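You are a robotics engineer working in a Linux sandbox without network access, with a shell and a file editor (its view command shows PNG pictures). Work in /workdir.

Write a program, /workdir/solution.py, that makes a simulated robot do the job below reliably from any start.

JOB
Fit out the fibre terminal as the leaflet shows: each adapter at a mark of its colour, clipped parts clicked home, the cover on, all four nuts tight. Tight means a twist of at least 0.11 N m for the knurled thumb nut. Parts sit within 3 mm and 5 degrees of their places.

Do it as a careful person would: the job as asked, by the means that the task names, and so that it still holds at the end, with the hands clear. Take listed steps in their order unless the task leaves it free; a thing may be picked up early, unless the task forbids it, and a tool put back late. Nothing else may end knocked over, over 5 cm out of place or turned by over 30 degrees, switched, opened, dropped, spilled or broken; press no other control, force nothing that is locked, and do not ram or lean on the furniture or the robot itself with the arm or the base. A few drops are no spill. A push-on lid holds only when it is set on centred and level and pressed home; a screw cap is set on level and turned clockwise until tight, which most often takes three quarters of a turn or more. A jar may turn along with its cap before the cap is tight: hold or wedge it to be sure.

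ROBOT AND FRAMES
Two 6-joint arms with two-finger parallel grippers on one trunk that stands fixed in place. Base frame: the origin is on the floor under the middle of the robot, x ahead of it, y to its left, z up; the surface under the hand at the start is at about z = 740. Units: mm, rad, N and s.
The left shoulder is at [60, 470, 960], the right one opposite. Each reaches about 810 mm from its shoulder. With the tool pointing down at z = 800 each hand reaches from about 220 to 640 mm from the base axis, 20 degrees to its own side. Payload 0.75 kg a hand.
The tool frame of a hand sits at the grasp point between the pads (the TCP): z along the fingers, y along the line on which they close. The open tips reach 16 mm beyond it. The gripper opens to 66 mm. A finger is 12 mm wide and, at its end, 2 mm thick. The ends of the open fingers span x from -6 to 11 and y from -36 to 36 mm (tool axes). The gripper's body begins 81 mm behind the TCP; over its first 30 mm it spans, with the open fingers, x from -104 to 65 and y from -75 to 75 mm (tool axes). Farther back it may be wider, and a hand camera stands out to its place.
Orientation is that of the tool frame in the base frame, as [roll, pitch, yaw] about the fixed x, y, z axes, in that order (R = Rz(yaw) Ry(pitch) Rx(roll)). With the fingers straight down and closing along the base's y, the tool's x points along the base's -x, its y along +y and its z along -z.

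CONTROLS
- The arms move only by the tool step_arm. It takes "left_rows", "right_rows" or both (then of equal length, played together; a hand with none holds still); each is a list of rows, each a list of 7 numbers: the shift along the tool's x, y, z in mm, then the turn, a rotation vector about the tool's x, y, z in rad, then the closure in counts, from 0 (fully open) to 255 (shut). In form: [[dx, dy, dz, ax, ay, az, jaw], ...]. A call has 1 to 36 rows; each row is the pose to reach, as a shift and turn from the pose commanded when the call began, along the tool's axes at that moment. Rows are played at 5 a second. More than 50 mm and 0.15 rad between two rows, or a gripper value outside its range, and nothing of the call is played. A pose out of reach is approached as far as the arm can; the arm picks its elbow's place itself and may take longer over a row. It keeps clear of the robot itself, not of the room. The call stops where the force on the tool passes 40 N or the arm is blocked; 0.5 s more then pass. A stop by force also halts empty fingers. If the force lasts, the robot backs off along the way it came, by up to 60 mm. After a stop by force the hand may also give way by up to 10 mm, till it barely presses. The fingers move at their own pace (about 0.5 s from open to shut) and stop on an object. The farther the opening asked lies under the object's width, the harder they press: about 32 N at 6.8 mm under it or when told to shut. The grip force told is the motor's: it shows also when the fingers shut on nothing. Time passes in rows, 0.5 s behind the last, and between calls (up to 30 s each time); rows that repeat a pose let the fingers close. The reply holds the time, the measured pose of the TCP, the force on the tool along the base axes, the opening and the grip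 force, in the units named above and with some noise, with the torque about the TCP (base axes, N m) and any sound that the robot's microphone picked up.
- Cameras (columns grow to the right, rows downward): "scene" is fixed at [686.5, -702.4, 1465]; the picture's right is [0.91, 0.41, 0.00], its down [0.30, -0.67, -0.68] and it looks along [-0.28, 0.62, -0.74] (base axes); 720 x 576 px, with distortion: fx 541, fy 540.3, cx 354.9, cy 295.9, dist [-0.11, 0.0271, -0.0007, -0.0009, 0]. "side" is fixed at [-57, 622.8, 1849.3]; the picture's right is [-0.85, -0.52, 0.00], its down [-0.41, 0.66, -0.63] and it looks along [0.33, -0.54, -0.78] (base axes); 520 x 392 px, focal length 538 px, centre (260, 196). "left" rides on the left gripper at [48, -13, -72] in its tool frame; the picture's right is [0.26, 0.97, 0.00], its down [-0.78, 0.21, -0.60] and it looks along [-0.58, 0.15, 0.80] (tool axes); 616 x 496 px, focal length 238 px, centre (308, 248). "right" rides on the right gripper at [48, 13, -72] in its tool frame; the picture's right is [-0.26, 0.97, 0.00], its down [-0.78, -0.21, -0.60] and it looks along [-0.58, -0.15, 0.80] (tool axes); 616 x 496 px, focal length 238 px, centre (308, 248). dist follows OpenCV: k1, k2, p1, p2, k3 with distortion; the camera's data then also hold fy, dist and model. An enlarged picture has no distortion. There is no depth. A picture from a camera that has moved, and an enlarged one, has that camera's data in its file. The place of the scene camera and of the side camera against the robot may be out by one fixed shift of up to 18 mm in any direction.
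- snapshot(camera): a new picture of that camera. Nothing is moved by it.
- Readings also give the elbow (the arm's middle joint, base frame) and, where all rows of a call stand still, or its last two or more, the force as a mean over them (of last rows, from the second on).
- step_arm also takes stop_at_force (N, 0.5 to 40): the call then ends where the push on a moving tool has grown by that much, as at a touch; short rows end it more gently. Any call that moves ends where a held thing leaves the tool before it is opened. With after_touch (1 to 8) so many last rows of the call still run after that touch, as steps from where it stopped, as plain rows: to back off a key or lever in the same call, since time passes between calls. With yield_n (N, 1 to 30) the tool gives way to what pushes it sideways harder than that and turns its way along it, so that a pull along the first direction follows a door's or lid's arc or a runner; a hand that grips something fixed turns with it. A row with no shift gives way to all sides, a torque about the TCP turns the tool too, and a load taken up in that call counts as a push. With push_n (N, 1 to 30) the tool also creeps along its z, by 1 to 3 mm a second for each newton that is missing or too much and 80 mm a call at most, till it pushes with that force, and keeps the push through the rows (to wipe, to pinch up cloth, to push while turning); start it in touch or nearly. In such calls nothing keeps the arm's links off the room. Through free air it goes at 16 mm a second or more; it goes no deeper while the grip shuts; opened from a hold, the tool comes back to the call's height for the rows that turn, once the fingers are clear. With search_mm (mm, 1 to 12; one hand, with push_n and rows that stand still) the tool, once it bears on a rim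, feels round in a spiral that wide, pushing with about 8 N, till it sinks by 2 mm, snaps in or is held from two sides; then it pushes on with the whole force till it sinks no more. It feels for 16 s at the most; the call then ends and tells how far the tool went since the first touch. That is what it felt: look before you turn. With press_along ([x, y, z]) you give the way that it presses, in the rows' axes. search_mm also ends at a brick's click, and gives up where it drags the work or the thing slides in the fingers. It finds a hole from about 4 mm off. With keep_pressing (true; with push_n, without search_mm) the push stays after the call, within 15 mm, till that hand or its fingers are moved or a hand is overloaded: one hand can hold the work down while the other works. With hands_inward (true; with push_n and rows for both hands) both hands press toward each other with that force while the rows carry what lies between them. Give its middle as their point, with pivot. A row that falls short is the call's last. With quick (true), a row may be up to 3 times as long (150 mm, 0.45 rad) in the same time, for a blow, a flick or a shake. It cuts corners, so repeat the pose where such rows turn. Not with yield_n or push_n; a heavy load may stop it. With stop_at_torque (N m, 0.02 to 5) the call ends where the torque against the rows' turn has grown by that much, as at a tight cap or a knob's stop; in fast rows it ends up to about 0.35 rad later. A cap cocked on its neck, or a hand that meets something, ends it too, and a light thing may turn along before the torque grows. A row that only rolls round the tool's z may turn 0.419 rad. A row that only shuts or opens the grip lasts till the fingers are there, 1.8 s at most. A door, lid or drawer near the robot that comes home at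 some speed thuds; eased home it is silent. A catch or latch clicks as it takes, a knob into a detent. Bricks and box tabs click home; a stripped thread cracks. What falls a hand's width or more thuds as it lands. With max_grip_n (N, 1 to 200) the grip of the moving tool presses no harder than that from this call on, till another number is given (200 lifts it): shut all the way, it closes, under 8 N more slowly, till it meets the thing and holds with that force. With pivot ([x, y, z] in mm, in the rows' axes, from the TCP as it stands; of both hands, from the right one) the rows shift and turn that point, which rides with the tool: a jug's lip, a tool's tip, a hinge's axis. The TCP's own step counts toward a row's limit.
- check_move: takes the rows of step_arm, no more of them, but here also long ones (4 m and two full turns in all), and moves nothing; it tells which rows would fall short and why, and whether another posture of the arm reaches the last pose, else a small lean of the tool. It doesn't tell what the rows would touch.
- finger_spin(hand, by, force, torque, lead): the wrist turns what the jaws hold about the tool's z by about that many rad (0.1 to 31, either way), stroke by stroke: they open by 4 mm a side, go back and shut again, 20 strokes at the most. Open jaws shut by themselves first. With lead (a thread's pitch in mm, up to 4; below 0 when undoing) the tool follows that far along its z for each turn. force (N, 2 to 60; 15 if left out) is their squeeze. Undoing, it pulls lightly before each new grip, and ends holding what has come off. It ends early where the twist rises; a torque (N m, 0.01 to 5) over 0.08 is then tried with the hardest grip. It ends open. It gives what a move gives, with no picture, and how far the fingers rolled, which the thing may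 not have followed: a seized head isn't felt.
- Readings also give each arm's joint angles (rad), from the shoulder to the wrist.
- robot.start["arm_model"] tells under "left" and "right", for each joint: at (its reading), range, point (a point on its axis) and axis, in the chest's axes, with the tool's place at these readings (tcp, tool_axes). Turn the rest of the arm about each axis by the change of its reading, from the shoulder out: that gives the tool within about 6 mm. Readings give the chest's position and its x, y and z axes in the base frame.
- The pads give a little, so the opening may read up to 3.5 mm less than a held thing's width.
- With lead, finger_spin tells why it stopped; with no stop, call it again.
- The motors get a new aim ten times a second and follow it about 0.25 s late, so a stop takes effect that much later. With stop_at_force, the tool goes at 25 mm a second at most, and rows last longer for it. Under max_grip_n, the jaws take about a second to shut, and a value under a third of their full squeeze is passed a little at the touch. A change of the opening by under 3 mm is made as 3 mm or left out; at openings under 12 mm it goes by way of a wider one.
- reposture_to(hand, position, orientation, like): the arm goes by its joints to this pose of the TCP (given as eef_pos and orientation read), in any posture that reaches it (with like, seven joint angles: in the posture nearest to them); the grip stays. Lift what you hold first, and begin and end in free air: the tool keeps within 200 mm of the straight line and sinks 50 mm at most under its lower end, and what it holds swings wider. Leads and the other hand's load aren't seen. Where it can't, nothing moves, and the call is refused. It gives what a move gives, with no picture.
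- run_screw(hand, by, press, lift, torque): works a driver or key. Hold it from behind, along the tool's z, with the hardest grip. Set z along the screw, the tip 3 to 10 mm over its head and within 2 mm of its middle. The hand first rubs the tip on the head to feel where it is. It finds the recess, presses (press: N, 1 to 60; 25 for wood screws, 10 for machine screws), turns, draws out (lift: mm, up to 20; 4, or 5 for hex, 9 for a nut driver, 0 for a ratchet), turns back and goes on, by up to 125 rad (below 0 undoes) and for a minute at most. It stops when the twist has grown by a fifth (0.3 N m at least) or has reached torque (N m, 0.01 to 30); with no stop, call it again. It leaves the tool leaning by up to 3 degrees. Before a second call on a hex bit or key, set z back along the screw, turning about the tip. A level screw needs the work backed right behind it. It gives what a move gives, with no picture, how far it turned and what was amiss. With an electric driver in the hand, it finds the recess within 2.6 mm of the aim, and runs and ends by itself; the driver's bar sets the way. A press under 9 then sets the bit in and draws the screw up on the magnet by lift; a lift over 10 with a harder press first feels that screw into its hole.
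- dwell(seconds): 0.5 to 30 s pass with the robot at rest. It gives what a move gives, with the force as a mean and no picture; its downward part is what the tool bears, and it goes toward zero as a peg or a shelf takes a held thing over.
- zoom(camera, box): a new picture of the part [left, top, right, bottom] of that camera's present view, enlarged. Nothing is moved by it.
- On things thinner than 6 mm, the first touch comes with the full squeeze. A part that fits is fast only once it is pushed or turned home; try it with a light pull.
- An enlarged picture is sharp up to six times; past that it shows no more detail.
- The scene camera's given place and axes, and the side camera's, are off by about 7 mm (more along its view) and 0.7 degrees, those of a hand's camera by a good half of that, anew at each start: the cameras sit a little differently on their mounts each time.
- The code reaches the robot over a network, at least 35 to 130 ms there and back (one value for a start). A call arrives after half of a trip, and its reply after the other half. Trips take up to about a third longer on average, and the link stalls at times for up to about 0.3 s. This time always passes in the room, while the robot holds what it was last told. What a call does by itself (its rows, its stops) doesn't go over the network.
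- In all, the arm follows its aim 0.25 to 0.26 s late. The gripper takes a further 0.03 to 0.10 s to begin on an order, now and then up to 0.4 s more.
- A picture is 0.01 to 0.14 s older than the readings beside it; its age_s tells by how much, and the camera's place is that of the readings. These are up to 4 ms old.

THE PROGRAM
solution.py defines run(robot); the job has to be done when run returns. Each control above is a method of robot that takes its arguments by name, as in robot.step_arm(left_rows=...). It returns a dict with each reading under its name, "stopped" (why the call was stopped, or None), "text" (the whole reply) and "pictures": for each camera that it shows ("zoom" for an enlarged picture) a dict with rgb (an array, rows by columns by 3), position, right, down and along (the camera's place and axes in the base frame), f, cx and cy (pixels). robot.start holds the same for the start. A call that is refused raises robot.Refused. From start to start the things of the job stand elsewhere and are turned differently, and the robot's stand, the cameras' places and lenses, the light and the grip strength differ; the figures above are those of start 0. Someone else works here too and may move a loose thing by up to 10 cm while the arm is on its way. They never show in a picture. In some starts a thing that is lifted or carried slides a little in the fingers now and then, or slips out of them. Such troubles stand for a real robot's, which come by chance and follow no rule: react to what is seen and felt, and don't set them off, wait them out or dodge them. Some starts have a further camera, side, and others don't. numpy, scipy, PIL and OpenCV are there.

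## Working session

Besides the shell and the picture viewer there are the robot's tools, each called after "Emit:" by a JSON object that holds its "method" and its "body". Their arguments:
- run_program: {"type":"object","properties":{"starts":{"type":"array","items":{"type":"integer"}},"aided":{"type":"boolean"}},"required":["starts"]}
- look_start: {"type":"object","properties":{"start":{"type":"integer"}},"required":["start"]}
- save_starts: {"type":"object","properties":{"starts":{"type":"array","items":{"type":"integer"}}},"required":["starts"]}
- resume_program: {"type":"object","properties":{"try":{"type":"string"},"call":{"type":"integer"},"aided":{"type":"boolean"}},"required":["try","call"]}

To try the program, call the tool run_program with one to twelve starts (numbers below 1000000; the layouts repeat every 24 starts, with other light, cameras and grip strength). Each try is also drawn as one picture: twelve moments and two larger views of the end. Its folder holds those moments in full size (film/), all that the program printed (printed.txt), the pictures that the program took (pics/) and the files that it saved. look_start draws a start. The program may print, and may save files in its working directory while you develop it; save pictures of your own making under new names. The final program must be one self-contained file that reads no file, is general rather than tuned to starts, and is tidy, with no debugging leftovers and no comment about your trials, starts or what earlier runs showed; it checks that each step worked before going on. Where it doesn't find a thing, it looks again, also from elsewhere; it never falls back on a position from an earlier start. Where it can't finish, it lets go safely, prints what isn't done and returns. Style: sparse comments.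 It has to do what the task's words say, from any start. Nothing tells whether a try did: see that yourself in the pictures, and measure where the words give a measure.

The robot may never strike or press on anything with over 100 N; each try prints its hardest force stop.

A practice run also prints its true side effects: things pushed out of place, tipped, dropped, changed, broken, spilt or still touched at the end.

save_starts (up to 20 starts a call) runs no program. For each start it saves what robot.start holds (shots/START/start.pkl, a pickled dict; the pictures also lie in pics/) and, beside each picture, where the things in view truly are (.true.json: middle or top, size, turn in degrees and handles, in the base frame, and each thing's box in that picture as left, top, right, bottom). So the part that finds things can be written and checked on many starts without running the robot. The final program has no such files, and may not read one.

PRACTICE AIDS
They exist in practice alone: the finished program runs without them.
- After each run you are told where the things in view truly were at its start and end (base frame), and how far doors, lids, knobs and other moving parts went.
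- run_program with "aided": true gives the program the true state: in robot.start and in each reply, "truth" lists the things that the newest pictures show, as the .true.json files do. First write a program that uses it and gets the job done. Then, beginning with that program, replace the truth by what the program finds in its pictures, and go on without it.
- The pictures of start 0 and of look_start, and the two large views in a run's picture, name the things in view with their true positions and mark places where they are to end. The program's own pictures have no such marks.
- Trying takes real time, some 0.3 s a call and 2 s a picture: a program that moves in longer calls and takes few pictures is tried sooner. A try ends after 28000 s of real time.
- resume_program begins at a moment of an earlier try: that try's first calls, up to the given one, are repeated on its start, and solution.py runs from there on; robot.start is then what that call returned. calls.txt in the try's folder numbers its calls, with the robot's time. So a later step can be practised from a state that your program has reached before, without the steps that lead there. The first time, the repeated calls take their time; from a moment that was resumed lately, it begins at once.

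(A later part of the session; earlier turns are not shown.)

```bash
cd /workdir && cat src/h_bench.py src/i_plan.py
```

```text
# ---------------------------------------------------------------- the bench

ON_SIDE = [rot(X * PI / 2), rot(-X * PI / 2)]


class Kind:
    """A sort of part: its look, the point where it is pinched, and the axis across which it is held for fitting."""

    def __init__(self, name, shape, count, pinch, across, clicks=True, alike=False, bulk=None, weight=0.0, spans=None, ends=0):
        self.name, self.shape, self.count, self.clicks, self.weight = name, shape, count, clicks, weight
        self.pinch, self.across, self.round = np.array(pinch, float), across, across is None
        self.alike = alike  # looks much the same upside down
        self.guided = np.array([(-ends, 0, 0), (ends, 0, 0)], float)
        self.bulk = bulk or shape
        self.spans = np.array(spans or shape.size, float)
        self.radius = norm(self.bulk.size) / 2
        lo, hi = self.bulk.centre - self.bulk.size / 2, self.bulk.centre + self.bulk.size / 2
        grid = np.stack(np.meshgrid(*(np.linspace(a, b, int((b - a) / 14) + 2) for a, b in zip(lo, hi))), -1).reshape(-1, 3)
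        if not len(self.bulk.lo):
            grid[:, :2] *= np.minimum(hi[0] / np.maximum(norm(grid[:, :2], axis=1, keepdims=True), 1e-6), 1)
        self.hull = grid

    def resting(self, R, x, y):
        """The pose on the table with that orientation and the middle over x, y."""
        middle = R @ self.bulk.centre
        return pose((x - middle[0], y - middle[1], TABLE - (self.hull @ R[2]).min()), R)

    def upended(self, T):
        return T @ pose(self.bulk.centre) @ turned(X, PI) @ pose(-self.bulk.centre)


COVER_BULK = Shape([(-100, 100, -68, 68, 0, 18, GLASS), (-32, 32, -8, 8, 0, 33.4, WHITE), (-120, 120, -9, 9, 0, 18, WHITE)])
shell_kind = Kind("shell", SHELL, 1, (PINS[0], 20, 10), None, weight=1.5, spans=(12, 12, 99))
spool = Kind("spool", SPOOL, 2, (0, 0, 14.5), None)
splitter = Kind("splitter", SPLITTER, 1, (0, 0, 10.5), 1, alike=True, ends=28)
blue_adapter, green_adapter = (Kind(name + " adapter", adapter_shape(colour), 3, (0, 0, 5.3), 1, alike=True)
                               for name, colour in (("blue", BLUE), ("green", GREEN)))
grommet = Kind("grommet", GROMMET, 2, (0, 0, 8), 1, alike=True)
clamp = Kind("clamp", CLAMP, 1, (0, 0, 5), 1, clicks=False, alike=True, ends=26)
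nut = Kind("nut", NUT, 4, (0, 0, 11), None, clicks=False)
deck = Kind("deck", DECK, 1, (0, 0, 5.5), 1, clicks=False, ends=43)
holder = Kind("holder", HOLDER, 2, (0, 0, 12), 1)
cover = Kind("cover", COVER, 1, (0, 0, 25), 1, clicks=False, bulk=COVER_BULK, weight=1.0, spans=(99, 16, 99), ends=111)
LOOSE = (spool, splitter, blue_adapter, green_adapter, grommet, clamp, nut, deck, holder, cover)


class Part:
    """A perched part lies on or against something, not flat on the table."""

    def __init__(self, kind, T, perched=False):
        self.kind, self.T, self.perched, self.lost = kind, T, perched, False

    @property
    def middle(self):
        return apply(self.T, self.kind.bulk.centre)


class Site:
    """A part's place in the shell; entry is how far above it the part first meets what guides it."""

    def __init__(self, kind, at, entry):
        self.kind, self.at, self.entry = kind, pose(at), entry
        self.filled, self.tight, self.done, self.turn = False, False, False, 0.0


def leaflet_steps(colours):
    deck_top = 15.65 + 3.6
    return ([Site(spool, (x, -10, 4), 14.3) for x in POSTS] + [Site(splitter, (46, -29, 4), 5.8)]
            + [Site(kind, (x, -63.5, 11.3), 10.7) for kind, x in zip(colours, SLOTS)]
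            + [Site(grommet, (x, 66.5, 7.1), 14.9) for x in NOTCHES] + [Site(clamp, (-57, 38, 12), 14)]
            + [Site(nut, (x, 38, 20), 6.0) for x in CLAMP_STUDS] + [Site(deck, (44, 20, 15.65), 10)]
            + [Site(holder, (44 + x, 20, deck_top), 4.8) for x in (-19, 19)] + [Site(cover, (0, 0, 22), 12.6)]
            + [Site(nut, (x, 0, 40), 7.3) for x in COVER_STUDS])


MAP_CORNER, MAP_SIZE = np.array([0.0, -800.0]), (1600, 900)
PLATFORM_X, PLATFORM_TOP = 172, 836


def cells(P):
    """Columns and rows of points in the 1 mm maps."""
    i = np.clip(np.round(P[..., :2] - MAP_CORNER), 0, np.array(MAP_SIZE[::-1]) - 1).astype(np.int32)
    return i[..., ::-1]


def look_up(chart, P):
    i = cells(P)
    return chart[i[..., 1], i[..., 0]]


def disc(radius):
    return cv2.getStructuringElement(cv2.MORPH_ELLIPSE, (2 * radius + 1,) * 2)


def solids(shape):
    """The corner points of each of a shape's solids."""
    boxes = [np.array([[x, y, z] for x in (a[0], b[0]) for y in (a[1], b[1]) for z in (a[2], b[2])])
             for a, b in zip(shape.lo, shape.hi)]
    ring = np.arange(12) * PI / 6
    return boxes + [np.array([[x + r * np.cos(a), y + r * np.sin(a), z] for a in ring for z in (z0, z1)])
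                    for x, y, r, z0, z1, _ in shape.cyl]


class Relief:
    """Heights of all that the hands must keep clear of, and the room left for setting things down.

    whim shuffles the choice among good grips, so that one that has failed is not tried for ever."""

    def __init__(self, ground, usable, parts, whim=0.0):
        heights, self.whim = ground.copy(), whim
        blocks = [apply(part.T, P) for part in parts for P in solids(part.kind.bulk)]
        for P in sorted(blocks, key=lambda P: P[:, 2].max()):
            cv2.fillConvexPoly(heights, cv2.convexHull(cells(P).copy()), float(P[:, 2].max()))
        heights = np.maximum(heights, ground)
        self.fine = cv2.dilate(heights, disc(1))
        self.coarse = cv2.dilate(heights, disc(8)) + 3
        self.room = cv2.distanceTransform((heights < TABLE + 1).astype(np.uint8), cv2.DIST_L2, 3) * usable

    def clearance(self, tools, opening, held=None):
        """The least height of the hand, and of points that it holds, over the relief, for a stack of tool poses."""
        R, p = np.swapaxes(tools[:, :3, :3], 1, 2), tools[:, None, :3, 3]
        apart = np.sign(FINGERS[:, 1:2]) * tools[:, None, :3, 1] * np.reshape(opening, (-1, 1, 1)) / 2
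        body = BODY if held is None else np.vstack([BODY, held])
        return np.minimum(*((P[..., 2] - look_up(chart, P)).min(1)
                            for P, chart in ((FINGERS @ R + p + apart, self.fine), (body @ R + p, self.coarse))))


# ---------------------------------------------------------------- planning grips and moves

def levelled(kind, T):
    """The resting pose on the table that is nearest to T."""
    R = T[:3, :3]
    k = np.abs(R[2]).argmax()
    aside = kind.round and abs(R[2, 2]) < 0.7
    now, up = (R[:, 2], unit(R[:, 2] * [1, 1, 0])) if aside else (R[:, k], Z * np.sign(R[2, k]))
    return kind.resting(rot(unit(np.cross(now, up)) * angle_between(now, up)) @ R, *apply(T, kind.bulk.centre)[:2])


def lies_flat(kind, T, height=2.5, tilt=7):
    rest = levelled(kind, T)
    return apply(T, kind.bulk.centre)[2] < apply(rest, kind.bulk.centre)[2] + height and norm(gap(T, rest)[3:]) < rad(tilt)


def strain(arm, tools):
    """A cost of reaching tool poses: small in the middle of the arm's range, infinite beyond it."""
    q = arm.chain.ik(tools)
    over = lambda value, width: np.maximum(value / width, 0) ** 2
    cost = (over(1.0 - q[..., 2], 0.4) + over(q[..., 1] - 1.1, 0.12) + over(0.7 - q[..., 4], 0.3)
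            + over(q[..., 4] - 1.85, 0.3) + over(np.abs(q[..., 3]) - 0.7, 0.8) + over(np.abs(q[..., 5]) - 1.9, 1.6))
    for barred in arm.barred:
        cost = cost + 4 * np.exp(-((q - barred) ** 2 @ (1, 1, 1, 1, 1, 0.3)) / 0.1)
    return np.where(within_reach(q), cost, np.inf)


def poses(p, R):
    T = np.zeros(np.broadcast_shapes(p.shape[:-1], R.shape[:-2]) + (4, 4))
    T[..., :3, :3], T[..., :3, 3], T[..., 3, 3] = R, p, 1
    return T


def combos(*values):
    return [v.ravel() for v in np.meshgrid(*map(np.asarray, values), indexing="ij")]


def cross_ways(kind, T):
    """The level directions across which a part can be gripped: heading, width, and its length the other way."""
    R = T[:3, :3]
    if kind.round and abs(R[2, 2]) > 0.7:
        return [(a, kind.spans[0], 0) for a in np.arange(12) * PI / 12]
    if kind.round:
        return [(heading(R[:, 2]) + PI / 2, kind.spans[0], 0), (heading(R[:, 2]), kind.spans[2], 0)]
    level = np.argsort(np.abs(R[2]))[:2]
    return [(heading(R[:, i]), kind.spans[i], min(kind.spans[j], 70)) for i, j in (level, level[::-1]) if kind.spans[i] < 58]


class Grips:
    """Tool poses that grip a part, with the jaws' openings, the widths gripped and their costs."""

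    def __init__(self, tools, opening, width, tilt, cost):
        self.tools, self.opening, self.width, self.tilt, self.cost = tools, opening, width, tilt, cost

    def __len__(self):
        return len(self.cost)

    def __getitem__(self, i):
        return Grips(self.tools[i], self.opening[i], self.width[i], self.tilt[i], self.cost[i])

    def feasible(self, arm, relief):
        """Those that the arm can take without touching anything, best first."""
        cost = self.cost + strain(arm, self.tools) + relief.whim * CHANCE.random(len(self))
        grips = Grips(self.tools, self.opening, self.width, self.tilt, cost)[np.isfinite(cost)]
        if len(grips):
            clear = relief.clearance(grips.tools, grips.opening)
            roomy = relief.clearance(grips.tools, grips.opening + 5)
            grips.cost = np.where(clear > 0.3, grips.cost + 0.5 * (roomy < 0.3), np.inf)
        order = np.argsort(grips.cost)
        return grips[order[np.isfinite(grips.cost[order])]]


def grips_on(kind, T, ways, tilts=(0,), rolls=(0,), skews=(0,), shifts=(0,), lifts=(0,), pad=PAD_X):
    """Grips across the given ways: tilted about the closing line, rolled, askew, shifted along the part or higher up."""
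    way, side, tilt, roll, skew, shift, lift, gap_each = combos(range(len(ways)), (0, PI), rad(tilts), rad(rolls),
                                                                rad(skews), shifts, lifts, (8, 4.5, 2.5))
    floor, slant = 1.2, np.sqrt(max(1 - np.max(T[2, :3] ** 2), 0)) * kind.spans.min()
    angle, width, length = np.array(ways)[way].T
    R = about(2, angle + side + skew - PI / 2) @ DOWN @ about(1, tilt) @ about(0, roll)
    pinch = apply(T, kind.pinch if T[2, 2] > 0.9 else kind.bulk.centre)
    along = np.c_[-np.sin(angle), np.cos(angle), 0 * angle] * (shift * np.maximum(length - 24, 0) / 2)[:, None]
    tools = poses(pinch + along + lift[:, None] * Z - R @ np.array([pad, 0, TIP - 3.5]), R)
    opening = np.minimum(width / np.cos(skew) + 12 * np.abs(np.tan(skew)) + slant + 2 * gap_each, OPEN)
    lowest = (tools[:, 2, 3] + R[:, 2, 2] * TIP + np.minimum(R[:, 2, 0] * -1.6, R[:, 2, 0] * 8.3)
              - np.abs(R[:, 2, 1]) * (opening / 2 + 1.4))
    tools[:, 2, 3] += np.maximum(TABLE + floor - lowest, 0)
    top = apply(T, kind.hull)[:, 2].max()
    higher_tip = np.maximum(lowest, TABLE + floor) + np.abs(R[:, 2, 1]) * (opening + width) / 2
    cost = ((tilt / 0.55) ** 2 + (roll / 0.2) ** 2 + (skew / 0.25) ** 2 + np.abs(shift) + 2.5 / gap_each
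            + 0.01 * width + lift / 2.5)
    keep = (higher_tip < top - 2) & ((length > 24) | (shift == 0))
    return Grips(tools, opening, width, tilt, cost)[keep]


def fitting_grips(kind, T):
    """The upright grips with which a part goes into the shell."""
    ways = cross_ways(kind, T) if kind.round else [(heading(T[:3, kind.across]), kind.spans[kind.across], 0)]
    return grips_on(kind, T, ways, pad=1.0 if kind is nut else PAD_X)


def carrying_grips(kind, T):
    if kind in (shell_kind, cover):
        return grips_on(kind, T, cross_ways(kind, T), tilts=(0, 8, -8, 16, -16, 24, -24))
    crooked = {} if kind.round else dict(rolls=(0, 12, -12), skews=(0, 18, -18), shifts=(0, 1, -1))
    if not lies_flat(kind, T):
        return grips_on(kind, T, cross_ways(kind, T), (0, 14, -14, 28, -28, -40), lifts=(0, 2.5, 5), **crooked)
    return grips_on(kind, T, cross_ways(kind, T), (0, 12, -12, 24, -24, 33, -33, 40, -40, -45, -49), **crooked)


def site_tools(site, W):
    """The tool poses in which a part can be held when it sits at its site."""
    kind, T = site.kind, W @ site.at
    ways = [(heading(T[:3, 1]), kind.spans[1], 0)]
    if kind is nut:
        ways = [(heading(T[:3, 1]) + a, kind.spans[1], 0) for a in np.arange(4) * PI / 4]
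    return grips_on(kind, T, ways).tools[::3]


def fitters(arms, site, W, limits=(1.3, 3.0)):
    """The arms that reach a site with ease, or else those that just do."""
    efforts = [strain(arm, site_tools(site, W)).min() for arm in arms]
    limit = next((limit for limit in limits if min(efforts) < limit), 0)
    return [arm for arm, effort in zip(arms, efforts) if effort < limit]


class Move:
    """Picking a part up and setting it down elsewhere, where it comes to rest at T."""

    def __init__(self, arm, grip, release, T, cost):
        self.arm, self.grip, self.release, self.T, self.cost = arm, grip, release, T, cost


SPOTS = np.stack(combos(np.arange(200, 640, 12.0), np.arange(-520, 420, 12.0)), -1)
RESIDUE = rad(14)


def set_downs(arm, kind, grips, T, after, relief, wish, limit):
    """Moves with one of the grips that leave the part turned by after (one rotation for each grip), or that about z."""
    spots = SPOTS[(look_up(relief.room, SPOTS) > kind.bulk.size.min() / 2 + 6) & np.isfinite(wish(SPOTS))]
    rng, found = np.random.default_rng(len(spots) + int(10 * relief.whim)), []
    for k in range(len(grips) if len(spots) else 0):
        grip, (tipped, settled) = grips[k], after(grips[k])
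        spot, yaw = spots[rng.integers(len(spots), size=1500)], rng.uniform(-PI, PI, 1500)
        turn = poses(np.c_[spot, 0 * yaw], about(2, yaw))
        rest = kind.resting(settled @ T[:3, :3], 0, 0)
        tools = turn @ kind.resting(tipped @ T[:3, :3], 0, 0) @ inv(T) @ grip.tools
        tools[:, 2, 3] += 0.5
        cost = grip.cost + strain(arm, tools) + wish(spot) + 0.1 * np.abs(yaw) + norm(spot - T[:2, 3], axis=1) / 600
        cost += relief.whim * rng.random(1500)
        best = np.argsort(cost)[:min(np.isfinite(cost).sum(), 400)]
        if len(best):
            foot = apply(rest, kind.hull) @ np.swapaxes(turn[best, :3, :3], 1, 2) + turn[best, None, :3, 3]
            room = look_up(relief.room, foot).min(1)
            free = (room > 6) & (relief.clearance(tools[best], grip.width + 12) > 0.3)
            total = np.where(free, cost[best] + 2 * np.maximum(1 - room / 24, 0), np.inf)
            found += [Move(arm, grip, tools[best[i]], turn[best[i]] @ rest, total[i])
                      for i in np.argsort(total)[:limit] if free[i]]
    return found


def varied(grips, count):
    """The best grips that differ in their leaning."""
    chosen = []
    for k, tool in enumerate(grips.tools):
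        if len(chosen) < count and all(np.abs(tool[:3, :3] - grips.tools[j, :3, :3]).max() > 0.19 for j in chosen):
            chosen.append(k)
    return grips[np.array(chosen, int)]


def carries(arm, kind, T, around, without, wish, limit=2):
    grips = varied(carrying_grips(kind, T).feasible(arm, around), 12)
    return set_downs(arm, kind, grips, T, lambda grip: (np.eye(3), np.eye(3)), without, wish, limit)


def tippings(arm, kind, T, around, without, wish, limit=2):
    """Moves that tip a part over by a quarter turn towards standing; it drops the last bit by itself."""
    top = T[:3, 2]
    ways = [way for way in cross_ways(kind, T) if abs(np.cos(way[0]) * top[0] + np.sin(way[0]) * top[1]) < 0.3 and way[2] < 30]
    if abs(top[2]) > 0.7 and not kind.round:
        ways = ways[:1] if len(ways) < 2 else [max(ways, key=lambda way: abs(np.cos(way[0] - heading(T[:3, 0]))))]
    if not ways:
        return []
    grips = grips_on(kind, T, ways, tilts=(-38, -43, -47, 30, 35), skews=(0,))
    if abs(top[2]) < 0.7:
        grips = grips[grips.tools[:, :3, 2] @ top < 0]

    def after(grip):
        axis = -np.sign(grip.tilt) * grip.tools[:3, 1]
        return rot(axis * (PI / 2 - RESIDUE)), rot(axis * PI / 2)

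    return set_downs(arm, kind, varied(grips.feasible(arm, around), 4), T, after, without, wish, limit)


def near_shoulders(arms, avoid=None):
    """A wish for spots that are well within the reach of one of these arms."""
    def wish(spots):
        r = np.min([norm(spots - arm.chain.shoulder[:2], axis=1) for arm in arms], 0)
        cost = (np.maximum(r - 480, 0) / 90) ** 2 + (np.maximum(285 - spots[:, 0], 0) / 40) ** 2
        return cost if avoid is None else np.where(avoid(spots), np.inf, cost)
    return wish


class Planner:
    """Finds the few moves that bring a part upright to where a fitting arm can take it."""

    def __init__(self, arms, relief_with, kind):
        self.arms, self.relief_with, self.kind = arms, relief_with, kind
        self.without = relief_with(None)

    def take(self, T, takers):
        """The best arm and grip for fitting the part that lies at T, if any."""
        if T[2, 2] < 0.9:
            return None
        around = self.relief_with(T)
        options = [(arm, fitting_grips(self.kind, T).feasible(arm, around)) for arm in takers]
        options = [(arm, grips[0]) for arm, grips in options if len(grips)]
        return min(options, key=lambda option: option[1].cost, default=None)

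    def moves(self, T, takers, tip):
        around, wish = self.relief_with(T), near_shoulders(takers)
        found = [move for arm in self.arms
                 for move in (tippings if tip else carries)(arm, self.kind, T, around, self.without, wish)]
        return sorted(found, key=lambda move: move.cost)

    def route(self, T, takers, depth):
        """A list of that many moves after which the part can be taken, or None."""
        if depth == 0:
            return [] if self.take(T, takers) else None
        quarters = 0 if T[2, 2] > 0.9 else 1 if abs(T[2, 2]) < 0.7 else 2
        options = self.moves(T, takers if depth == 1 else self.arms, True)[:6] if 0 < quarters <= depth else []
        if quarters < depth:
            options += self.moves(T, takers, False)[:(12, 8, 4, 3)[depth - 1]]
        for move in options:
            rest = self.route(move.T, takers, depth - 1)
            if rest is not None:
                return [move] + rest
        return None


def shell_distance(points, spots, yaws):
    """How far points lie outside the shell, for each of its poses."""
    d = points[None, :, :2] - spots[:, None]
    cos, sin = np.cos(yaws)[:, None], np.sin(yaws)[:, None]
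    x, y = np.abs(d[..., 0] * cos + d[..., 1] * sin), np.abs(d[..., 1] * cos - d[..., 0] * sin)
    return np.minimum(np.hypot(np.maximum(x - 100, 0), np.maximum(y - 69, 0)), np.hypot(np.maximum(x - 113, 0), y) - 8)


def swept_distance(points, W, spots, yaws):
    """The same along the shell's straight way from W to each pose."""
    yaw = heading(W[:, 0])
    return np.min([shell_distance(points, W[:2, 3] + s * (spots - W[:2, 3]), yaw + s * (yaws - yaw))
                   for s in (0.25, 0.5, 0.75, 1)], 0)


def shell_places(arms, W, sites, parts, usable):
    """Poses to drag the shell to so that every site is in reach, with the parts in the way, easiest first."""
    dx, dy, turn = combos(np.arange(-200, 101, 10.0), np.arange(-200, 201, 10.0), rad(np.arange(-90, 91, 7.5)))
    spots, yaws = W[:2, 3] + np.c_[dx, dy], heading(W[:, 0]) + turn
    place = lambda P: P @ np.swapaxes(about(2, yaws), 1, 2)[..., :2] + spots[:, None]
    at = place(np.array([site.at[:3, 3] for site in sites]))
    reach = np.min([norm(at - arm.chain.shoulder[:2], axis=2) for arm in arms], 0)
    cost = ((np.maximum(reach.max(1) - 550, 0) / 22) ** 2 + (np.maximum(300 - at[..., 0].min(1), 0) / 40) ** 2
            + np.hypot(dx, dy) / 250 + 0.5 * np.abs(turn) + 0.7 * ((dx != 0) | (dy != 0) | (turn != 0)))
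    rim = np.array([(x, y, 0) for x in (-95, 0, 95) for y in (-63, 63)] + [(x, 0, 0) for x in COVER_STUDS])
    good = (reach.max(1) < 582) & (at[..., 0].min(1) > 250) & look_up(usable, place(rim)).all(1)
    for part in parts:
        if part.kind is cover:
            shoulder = min((arm.chain.shoulder for arm in arms), key=lambda p: norm(p - part.middle))
            good &= norm(spots - shoulder[:2], axis=1) < 578
    spots, yaws, cost = spots[good], yaws[good], cost[good]
    moved = (norm(spots - W[:2, 3], axis=1) > 1) | (np.abs(yaws - heading(W[:, 0])) > 0.01)
    blocked = []
    for part in parts:
        foot = np.unique(np.round(apply(part.T, part.kind.hull)[:, :2] / 4) * 4, axis=0)
        blocked.append(moved & (swept_distance(foot, W, spots, yaws).min(1) < 10))
        cost = cost + blocked[-1] * {cover: 8, deck: 1.6}.get(part.kind, 1)
    return [(flat(*spots[k], TABLE, yaws[k]), [part for part, b in zip(parts, blocked) if b[k]])
            for k in np.argsort(cost)[:200]]
```

```bash
cd /workdir && cat src/j_hands.py src/k_spot.py
```

```text
# ---------------------------------------------------------------- moving about, picking up and setting down

def fit_thing(view, shape, T, others, info, stages, reaches=(1.5, 0.8, 0.5), axes=None, enough=0.85):
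    """Fits a shape that is expected at T in the base frame; info and stages are along the base's axes or the given ones."""
    F = pose(apply(T, shape.centre), axes)
    own, start = inv(F) @ T, inv(view.camera) @ F

    def edges(C):
        back = inv(view.camera @ C)
        return Edges(view, [(shape, own)], C, [(s, back @ at) for s, at in others], inv(F) @ pose(Z * TABLE), F[2, :3])

    fit = Fit(start, -1)
    for first in range(len(stages)):
        if fit.support < enough:
            C = hunt(edges, start, np.zeros(3), stages[first:], 500)
            fit = max(fit, refine([edges(C)], C, start, info, reaches), key=lambda fit: fit.support)
    fit.world = view.camera @ fit.T @ own
    return fit


ON_TABLE = spread((6, 6, 0.7), (0.4, 0.4, 12))
NEARBY = (((2.5, 2.5, 0.3), (0.1, 0.1, 6), 0.002, 1.5), ((0.8, 0.8, 0.3), (0.1, 0.1, 2), 0.002, 0.6))
ANYHOW = spread(6, 12), ((3, 11, 0.02, 1.6), (1, 3.5, 0.008, 0.7))


def shows_underside(view, T):
    """Whether a standing grommet shows the dark grooves that run beside its web underneath."""
    x, y = np.meshgrid(np.linspace(-4.5, 4.5, 19), np.arange(-50, 51) / 10)
    uv = view.pixels(apply(T, np.stack([x, y, 0 * x + GROMMET.size[2]], -1)))
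    across = np.median(view.sample(uv).mean(2), 1, keepdims=True)
    dips = cv2.morphologyEx(across, cv2.MORPH_BLACKHAT, np.ones((23, 1)))[12:-12]
    return T[2, 2] > 0.9 and unit(view.eye - T[:3, 3])[2] > 0.85 and view.shows(uv).all() and dips.sum() > 6


class Bench:
    """What is known of the table, and the arms' ways across it."""

    def __init__(self, robot):
        self.robot = robot
        self.arms = [Arm(robot, "right"), Arm(robot, "left")]
        self.shell, self.loose, self.sites = Part(shell_kind, None), [], []
        self.ground = np.full(MAP_SIZE[::-1], TABLE, np.float32)
        self.ground[:PLATFORM_X] = PLATFORM_TOP
        self.usable = np.zeros(self.ground.shape, np.uint8)
        self.held, self.grasp, self.hand, self.mirages, self.setbacks = None, None, self.arms[0], [], 0

    @property
    def W(self):
        return self.shell.T

    def seated(self):
        return [Part(site.kind, self.W @ site.at) for site in self.sites if site.filled]

    def parts(self, but=None):
        return [part for part in [self.shell] + self.seated() + self.loose if part is not but and part is not self.held]

    def relief(self, but=None, extra=()):
        return Relief(self.ground, self.usable, self.parts(but) + list(extra), 0.7 * max(self.setbacks - 1, 0))

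    def around(self, point, but=None, within=70):
        return [(part.kind.shape, part.T) for part in self.parts(but)
                if norm((part.middle - point)[:2]) < within + part.kind.radius]

    def park(self, arm):
        T = pose((300, 1.15 * arm.chain.shoulder[1], 990), DOWN)
        if norm(arm.tool[:3, 3] - T[:3, 3]) > 25:
            self.go(arm, T)

    def travel(self, arm, T, jaw=None):
        for other in self.arms:
            if other is not arm:
                self.park(other)
        self.hand = arm
        self.go(arm, T, jaw)

    def go(self, arm, T, jaw=None):
        """Up, across and down again, no higher than what lies between demands."""
        relief, start = self.relief(), arm.tool
        load = None if self.held is None else apply(self.grasp, self.held.kind.hull)
        opening = max(arm.opening, jaw or 0)
        lowest = lambda tool: apply(tool, np.vstack([FINGERS, BODY] + ([] if load is None else [load])))[:, 2].min()

        def column(tool, level):
            rise = max(level - lowest(tool), 0)
            qs = arm.chain.ik(np.array([shifted(tool, Z * h) for h in np.linspace(0, rise, int(rise / 22) + 2)]))
            qs[1:, 2] = np.maximum(qs[1:, 2], np.minimum(qs[0, 2], 0.55))
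            return list(qs)

        far = norm((T - start)[:2, 3]) > 50
        for level in TABLE + np.array([22, 36, 52, 65, 85, 110, 150, 200])[2 * far:]:
            up, down = column(start, level), column(T, level)[::-1]
            a, b = up[-1], down[0]
            count = int(np.abs((b - a) * [14, 12, 10, 8, 8, 8]).max()) + 2
            across = np.array([arm.chain.fk(a + (b - a) * s) for s in np.linspace(0, 1, 6 * count)])
            if min(relief.clearance(across, o, load).min() for o in (opening, arm.opening)) > 7:
                break
        s = np.linspace(0, 1, count + 1)[1:]
        across = [a + (b - a) * u for u in 0.5 * s + 0.25 * (1 - np.cos(PI * s))]
        rising = norm(up[-1] - up[0]) > 1e-3
        if rising and jaw is not None and not arm.glide(up[1:], rest=False):
            raise Trouble("the arm was stopped on its way up")
        path = (up[1:] + [a] if rising and jaw is None else []) + across
        if not arm.glide(path + ([b] + down[1:] if norm(down[-1] - b) > 1e-3 else []), jaw):
            raise Trouble("the arm was stopped on its way")

    def sight_part(self, arm, part):
        """Fits a loose part from where the hand is; returns its pose as that arm sees it, or None."""
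        view = close_up(arm, part.middle, part.kind.radius + 9)
        if view is None:
            return None
        fit = fit_thing(view, part.kind.shape, part.T, self.around(part.middle, part),
                        *(ANYHOW if part.perched else (ON_TABLE, NEARBY)))
        LOG(view, fit, "sight " + part.kind.name)
        if fit.support < (0.7 if part.perched else 0.62) or fit.count < 30:
            return None
        return part.kind.upended(fit.world) if part.kind is grommet and shows_underside(view, fit.world) else fit.world

    def pick(self, arm, part, grip):
        """Has a last look at the part from just above it and takes it, unless it lies a little differently."""
        kind, planned = part.kind, part.T
        look = nudge(grip.tools, (-7, 0, -45, 0, 0, 0))
        relief = self.relief()
        while relief.clearance(look[None], grip.opening + 8)[0] < 5 and look[2, 3] < 900:
            look = shifted(look, Z * 6)
        self.travel(arm, look, jaw=grip.opening)
        seen = self.sight_part(arm, part)
        if seen is None:
            self.mirages.append(part)
            raise Lost(part)
        if kind.round:
            seen = seen @ turned(Z, -gap(planned, seen)[5])
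        part.T = seen if part.perched else levelled(kind, seen)
        change = gap(planned, part.T)
        if norm(change[:3]) > 4 or norm(change[3:]) > 0.14:
            SAY("  differently", change)
            return False
        tool = shifted(part.T @ inv(planned) @ grip.tools, apply(seen, kind.bulk.centre) - part.middle)
        above = shifted(tool, Z * max(apply(part.T, kind.hull)[:, 2].max() + 8 - apply(tool, Z * TIP)[2], 8))
        way = np.array([arm.chain.fk(q) for q in arm.line(above, 6)])
        if relief.clearance(way, grip.opening).min() < 2:
            self.go(arm, above)
        aim = arm.settle_over(above, [Z * TIP], 1.1, 3)
        drop = (tool - above)[:3, 3]
        free = arm.glide([arm.chain.ik(shifted(aim, drop * s)) for s in (0.4, 0.75, 1)])
        for _ in range(2):
            SAY("  down", (arm.tool - tool)[:3, 3])
            if free and arm.tool[2, 3] > tool[2, 3] + 1:
                drop = drop + np.clip((tool - arm.tool)[:3, 3], -3, 3)
                free = arm.glide([arm.chain.ik(shifted(aim, drop))])
        if not free or arm.tool[2, 3] > tool[2, 3] + 3:
            arm.slide(shifted(above, Z * 15))
            raise Trouble("the fingers did not get round the " + kind.name)
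        SAY("pick", kind.name, arm.name, "miss", gap(tool, arm.tool)[:3], "z", seen[2, 3] - part.T[2, 3], "change", change[:3])
        arm.stay(3, jaw=0)
        SAY("  opening", arm.opening, grip.width)
        if not (0.6 * kind.spans.min() < arm.opening if part.perched else -4.5 < arm.opening - grip.width < 3):
            arm.stay(2, jaw=grip.opening)
            arm.slide(shifted(above, Z * 15))
            self.mirages.append(part)
            raise Lost(part)
        self.held, self.grasp = part, inv(arm.tool) @ shifted(part.T, apply(seen, kind.bulk.centre) - part.middle)
        self.grasp[1, 3] -= apply(self.grasp, kind.pinch if part.T[2, 2] > 0.9 else kind.bulk.centre)[1]
        self.taken_at, arm.load = arm.tool, kind.weight
        return True

    def dropped(self, arm):
        return arm.opening < 0.5 * self.held.kind.spans.min() or "left the tool" in arm.stop

    def check_hold(self, arm):
        if self.dropped(arm):
            raise Trouble("the " + self.held.kind.name + " slipped out of the fingers")

    def let_go(self, arm, rise=30):
        """Opens as wide as there is room, so that no finger catches on the way up."""
        openings = np.minimum(arm.opening + np.array([26, 20, 15, 11, 8]), OPEN)
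        clear = self.relief().clearance(np.array([arm.tool] * 5), openings + 4)
        opening = openings[(clear >= min(clear[-1] - 0.3, 4)).argmax()]
        arm.load, self.held = 0.0, None
        arm.play([arm.command(arm.q)] * 4, jaw=opening)
        SAY("  let go", opening, arm.opening, clear)
        if openings[-1] < arm.opening < opening - 2:
            arm.stay(3, jaw=arm.opening - 4)
        arm.slide(shifted(arm.tool, Z * rise), 10, rest=False)

    def set_down(self, arm, tool):
        self.travel(arm, shifted(tool, Z * 6))
        arm.slide(tool, 3)
        self.check_hold(arm)
        self.let_go(arm)

    def carry(self, part, move):
        if not self.pick(move.arm, part, move.grip):
            return False
        self.set_down(move.arm, move.release)
        part.T, part.perched = levelled(part.kind, move.T), False
        return True


class Lost(Trouble):
    def __init__(self, part):
        super().__init__("the " + part.kind.name + " is not where it should be")
        part.lost = True


# ---------------------------------------------------------------- spotting things on the table

LEAFLET = Shape([(0, 300, -215, 215, -1, 0, WHITE)])
LEAFLET_SLOPE = turned(Y, -rad(60))


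def fit_leaflet(view, W):
    """The pose of the middle of the leaflet's foot, somewhere behind the shell, and how well it fits."""
    best = flat(W[0, 3] + 230, W[1, 3], TABLE)
    for reach, blur in ((1.0, 2.5), (0.15, 1.0)):
        edges = Edges(view, [(LEAFLET, LEAFLET_SLOPE)], inv(view.camera) @ best, floor=HERE)
        dx, dy, yaw = combos(*(np.linspace(-r, r, n) * reach for r, n in ((110, 45), (160, 33), (0.3, 25))))
        tried = best @ poses(np.c_[dx, dy, 0 * dx], about(2, yaw))
        score = scan(edges, inv(view.camera) @ tried, blur) if len(edges.P) > 20 else 0 * dx
        best = tried[score.argmax()]
    return best, score.max()


def patches(view):
    """For each material, masks of the pixels that may show it; the view's scale is in pixels per mm."""
    light, scale = view.log.mean(2), view.scale
    tint = view.log - light[..., None]
    tint = tint - np.median(tint[norm(tint, axis=2) < np.percentile(norm(tint, axis=2), 60)], axis=0)
    hues = np.log(ALBEDO[list(HUES)] + 12)
    likeness = unit(tint) @ unit(hues - hues.mean(1, keepdims=True)).T
    vivid = norm(tint, axis=2) > 0.16
    found = {hue: [vivid & (likeness.argmax(2) == k) & (likeness.max(2) > 0.9)] for k, hue in enumerate(HUES)}
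    square = lambda mm: np.ones((int(mm * scale) | 1,) * 2, np.uint8)
    dark = cv2.morphologyEx(light, cv2.MORPH_BLACKHAT, square(34)) * ~vivid
    broad = cv2.morphologyEx(light, cv2.MORPH_BLACKHAT, square(75)) * ~vivid
    pale = cv2.morphologyEx(light, cv2.MORPH_TOPHAT, square(26)) * ~vivid
    busy = norm(np.concatenate(view.slope(1.0), 2), axis=2) > 0.16
    found.update({BLACK: [dark > 0.33, dark > 0.6], SLATE: [broad > 0.3, broad > 0.55], WHITE: [pale > 0.12],
                  STEEL: [pale > 0.1, (pale > 0.1) | (dark > 0.35) | (busy & ~vivid)]})
    close = lambda mask, mm: cv2.morphologyEx(mask.astype(np.uint8), cv2.MORPH_CLOSE, disc(int(mm * scale) + 1))
    return {key: [close(mask, {YELLOW: 6, STEEL: 3.5}.get(key, 3)) for mask in masks] for key, masks in found.items()}


def spot(view, kind, rests, open_ground):
    """Fits of a kind of part, lying in one of the given ways, to the patches of its material."""
    guesses, scale, step = [], view.scale, max(int(2.2 * view.scale), 1)
    for mask, R in product(view.masks[kind.shape.material[0]], rests):
        rest, size = kind.resting(R, 0, 0), np.abs(R) @ (kind.shape.size if kind is not cover else (64, 16, 60))
        half, symmetric = size[:2].min() / 2, kind.round and abs(R[2, 2]) > 0.9
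        depth = cv2.distanceTransform(mask, cv2.DIST_L2, 3)[::step, ::step] / scale
        count, labels = cv2.connectedComponents((depth > 0.55 * half).astype(np.uint8))
        for k in range(1, count):
            seeds = view.ground(np.argwhere(labels == k)[:, ::-1] * step, TABLE + 0.55 * size[2])
            seeds = seeds[open_ground(seeds)]
            if (not len(seeds) or depth[labels == k].max() > 1.3 * half + 0.6 * size[2] + 3
                    or norm(np.ptp(seeds, axis=0)) < 0.5 * (size[:2].max() - 2 * half) - 3):
                continue
            seeds, best = seeds[::len(seeds) // 150 + 1] * [1, 1, 0], (0, None, None)
            for yaw in yaws_of(kind, R)[:1 if symmetric else None]:
                T = flat(*seeds.mean(0), yaw) @ rest
                edges = Edges(view, [(kind.shape, HERE)], inv(view.camera) @ T, floor=inv(T) @ pose(Z * TABLE),
                              up=T[2, :3], pixels=6 + kind.radius / 8)
                yaws = yaw + np.linspace(-PI, PI, 1 if symmetric else 3 + int(kind.radius / 12), endpoint=False) / 12
                tried = (poses(seeds[:, None], about(2, yaws)[None]) @ rest).reshape(-1, 4, 4)
                score = scan(edges, inv(view.camera) @ tried, 1.3 * scale) if len(edges.P) > 10 else np.zeros(len(tried))
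                best = max(best, (score.max(), tried[score.argmax()], mask), key=lambda guess: guess[0])
            if best[0] > 0.27 and filled(view, kind, best[1], mask) > 0.5:
                guesses.append(best)
    fits = []
    for _, T, mask in sorted(guesses, key=lambda guess: -guess[0])[:2 * kind.count + 2]:
        if all(fit.support < 0.9 or norm(apply(T, kind.bulk.centre) - apply(fit.world, kind.bulk.centre)) > 4 for fit in fits):
            fit = fit_thing(view, kind.shape, T, view.known, ON_TABLE, [((1.2, 1.2, 0.3), (0.1, 0.1, 3), 0.004, 1.0)], (2, 1, 0.6))
            fit.support *= min(filled(view, kind, fit.world, mask) / 0.8, 1)
            fits.append(fit)
    return fits


def filled(view, kind, T, mask):
    """The share of a part's outline in the picture that the mask fills."""
    ring = cv2.convexHull(view.pixels(apply(T, np.vstack(solids(kind.shape)))).astype(np.float32))[:, 0]
    uv = np.stack(combos(*np.linspace(ring.min(0), ring.max(0), 24).T), -1)
    uv = uv[np.isfinite(cast_all([(kind.shape, T)], view.eye, view.rays(uv) @ view.camera[:3, :3].T)[0])]
    seen = np.round(uv[view.shows(uv)]).astype(int)
    return mask[seen[:, 1], seen[:, 0]].mean() if len(seen) > 0.6 * len(uv) else 0.0


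def rests_of(kind, fallen):
    """The ways in which a part may lie: as laid out, or after a fall."""
    usual = {grommet: ON_SIDE[:1], splitter: [np.eye(3), ON_SIDE[0]]}.get(kind, [np.eye(3)])
    if not fallen or kind is cover:
        return usual
    sides = [] if kind is deck else ON_SIDE[:1] + ([] if kind.round or kind.radius > 20 else [rot(Y * PI / 2)])
    return [np.eye(3)] + sides + ([] if kind.alike else [rot(X * PI)])


def yaws_of(kind, R):
    return np.arange(6 if kind.alike or abs(R[2, 2]) > 0.9 else 12) * PI / 6


def fit_lying(view, kind, T, rests, others):
    """The best fit of a part that lies on the table in one of the given ways, about where T has it."""
    middle, along = apply(T, kind.bulk.centre), heading(T[:3, np.abs(T[2, :2]).argmin()])
    starts = [T] + [kind.resting(rot(Z * (along - heading(R[:, np.abs(R[2, :2]).argmin()]))) @ R, *middle[:2]) for R in rests]
    stages = (((5, 5, 0.3), (0.1, 0.1, 9), 0.002, 1.8),) + NEARBY
    return max((fit_thing(view, kind.shape, start, others, ON_TABLE, stages) for start in starts), key=lambda fit: fit.support)


def strays(view, kind, region):
    """Pixels in a region's largest patches of a part's colour that the known things do not explain."""
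    material, scale = BLACK if kind is splitter else kind.shape.material[0], view.scale
    alike = {BLUE: [MARK], GREEN: [MARK], BLACK: [HOLE, STEEL], SLATE: [BLACK, HOLE, STEEL]}.get(material, []) + [material]
    uv = np.stack(np.meshgrid(*(np.arange(0, n, 3) for n in view.size)), -1)
    shown = cast_all(view.known, view.eye, view.rays(uv).reshape(-1, 3) @ view.camera[:3, :3].T)[2].reshape(uv.shape[:2])
    explained = cv2.dilate((np.isin(shown, alike) | view.blind[::3, ::3]).astype(np.uint8), disc(int(0.6 * scale) + 1))
    novel = (view.masks[material][0][::3, ::3] > explained) * region(view.ground(uv, TABLE + 12))
    density, found = cv2.GaussianBlur(novel.astype(np.float32), (0, 0), 0.13 * kind.radius * scale), []
    while len(found) < 3 and density.max() > (0.04 if kind is splitter else 0.2):
        found.append(uv.reshape(-1, 2)[density.argmax()])
        density[norm(uv - found[-1], axis=2) < 1.2 * kind.radius * scale] = 0
    return found


def fit_tumbled(view, kind, middle, likely, others):
    """The best fit of a part that may lie in any way about that middle, most likely with the given orientation."""
    info, stages = ANYHOW
    turns = [rot(CHANCE.normal(size=3) * 0.15) @ rot(Z * yaw) @ R for R in rests_of(kind, True) for yaw in yaws_of(kind, R)]
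    wide = (1 + kind.radius / 6, 11, 0.025, 1.4 + kind.radius / 40)
    fits = []
    for R in [likely] * 4 + ([] if kind is cover else turns):
        start = pose(middle - R @ kind.shape.centre, R)
        fits.append(fit_thing(view, kind.shape, start, others * (kind is cover), spread(25, 25), (wide,) + stages, enough=0))
    fits = [fit_thing(view, kind.shape, fit.world, others, info, stages)
            for fit in sorted(fits, key=lambda fit: -fit.support)[:4]]
    most = max(fit.count for fit in fits)
    for fit in fits:
        fit.support *= min(fit.count / (0.7 * most + 10), 1) * (apply(fit.world, kind.shape.centre)[2] > TABLE)
    return max(fits, key=lambda fit: fit.support)


def overlap(a, b):
    """Whether the middle of either part lies within the other."""
    def within(point, part):
        off = np.abs((point - part.middle) * [1, 1, 0] @ part.T[:3, :3])
        return (off < part.kind.bulk.size / 2 + 2).all()
    return within(a.middle, b) or within(b.middle, a)
```

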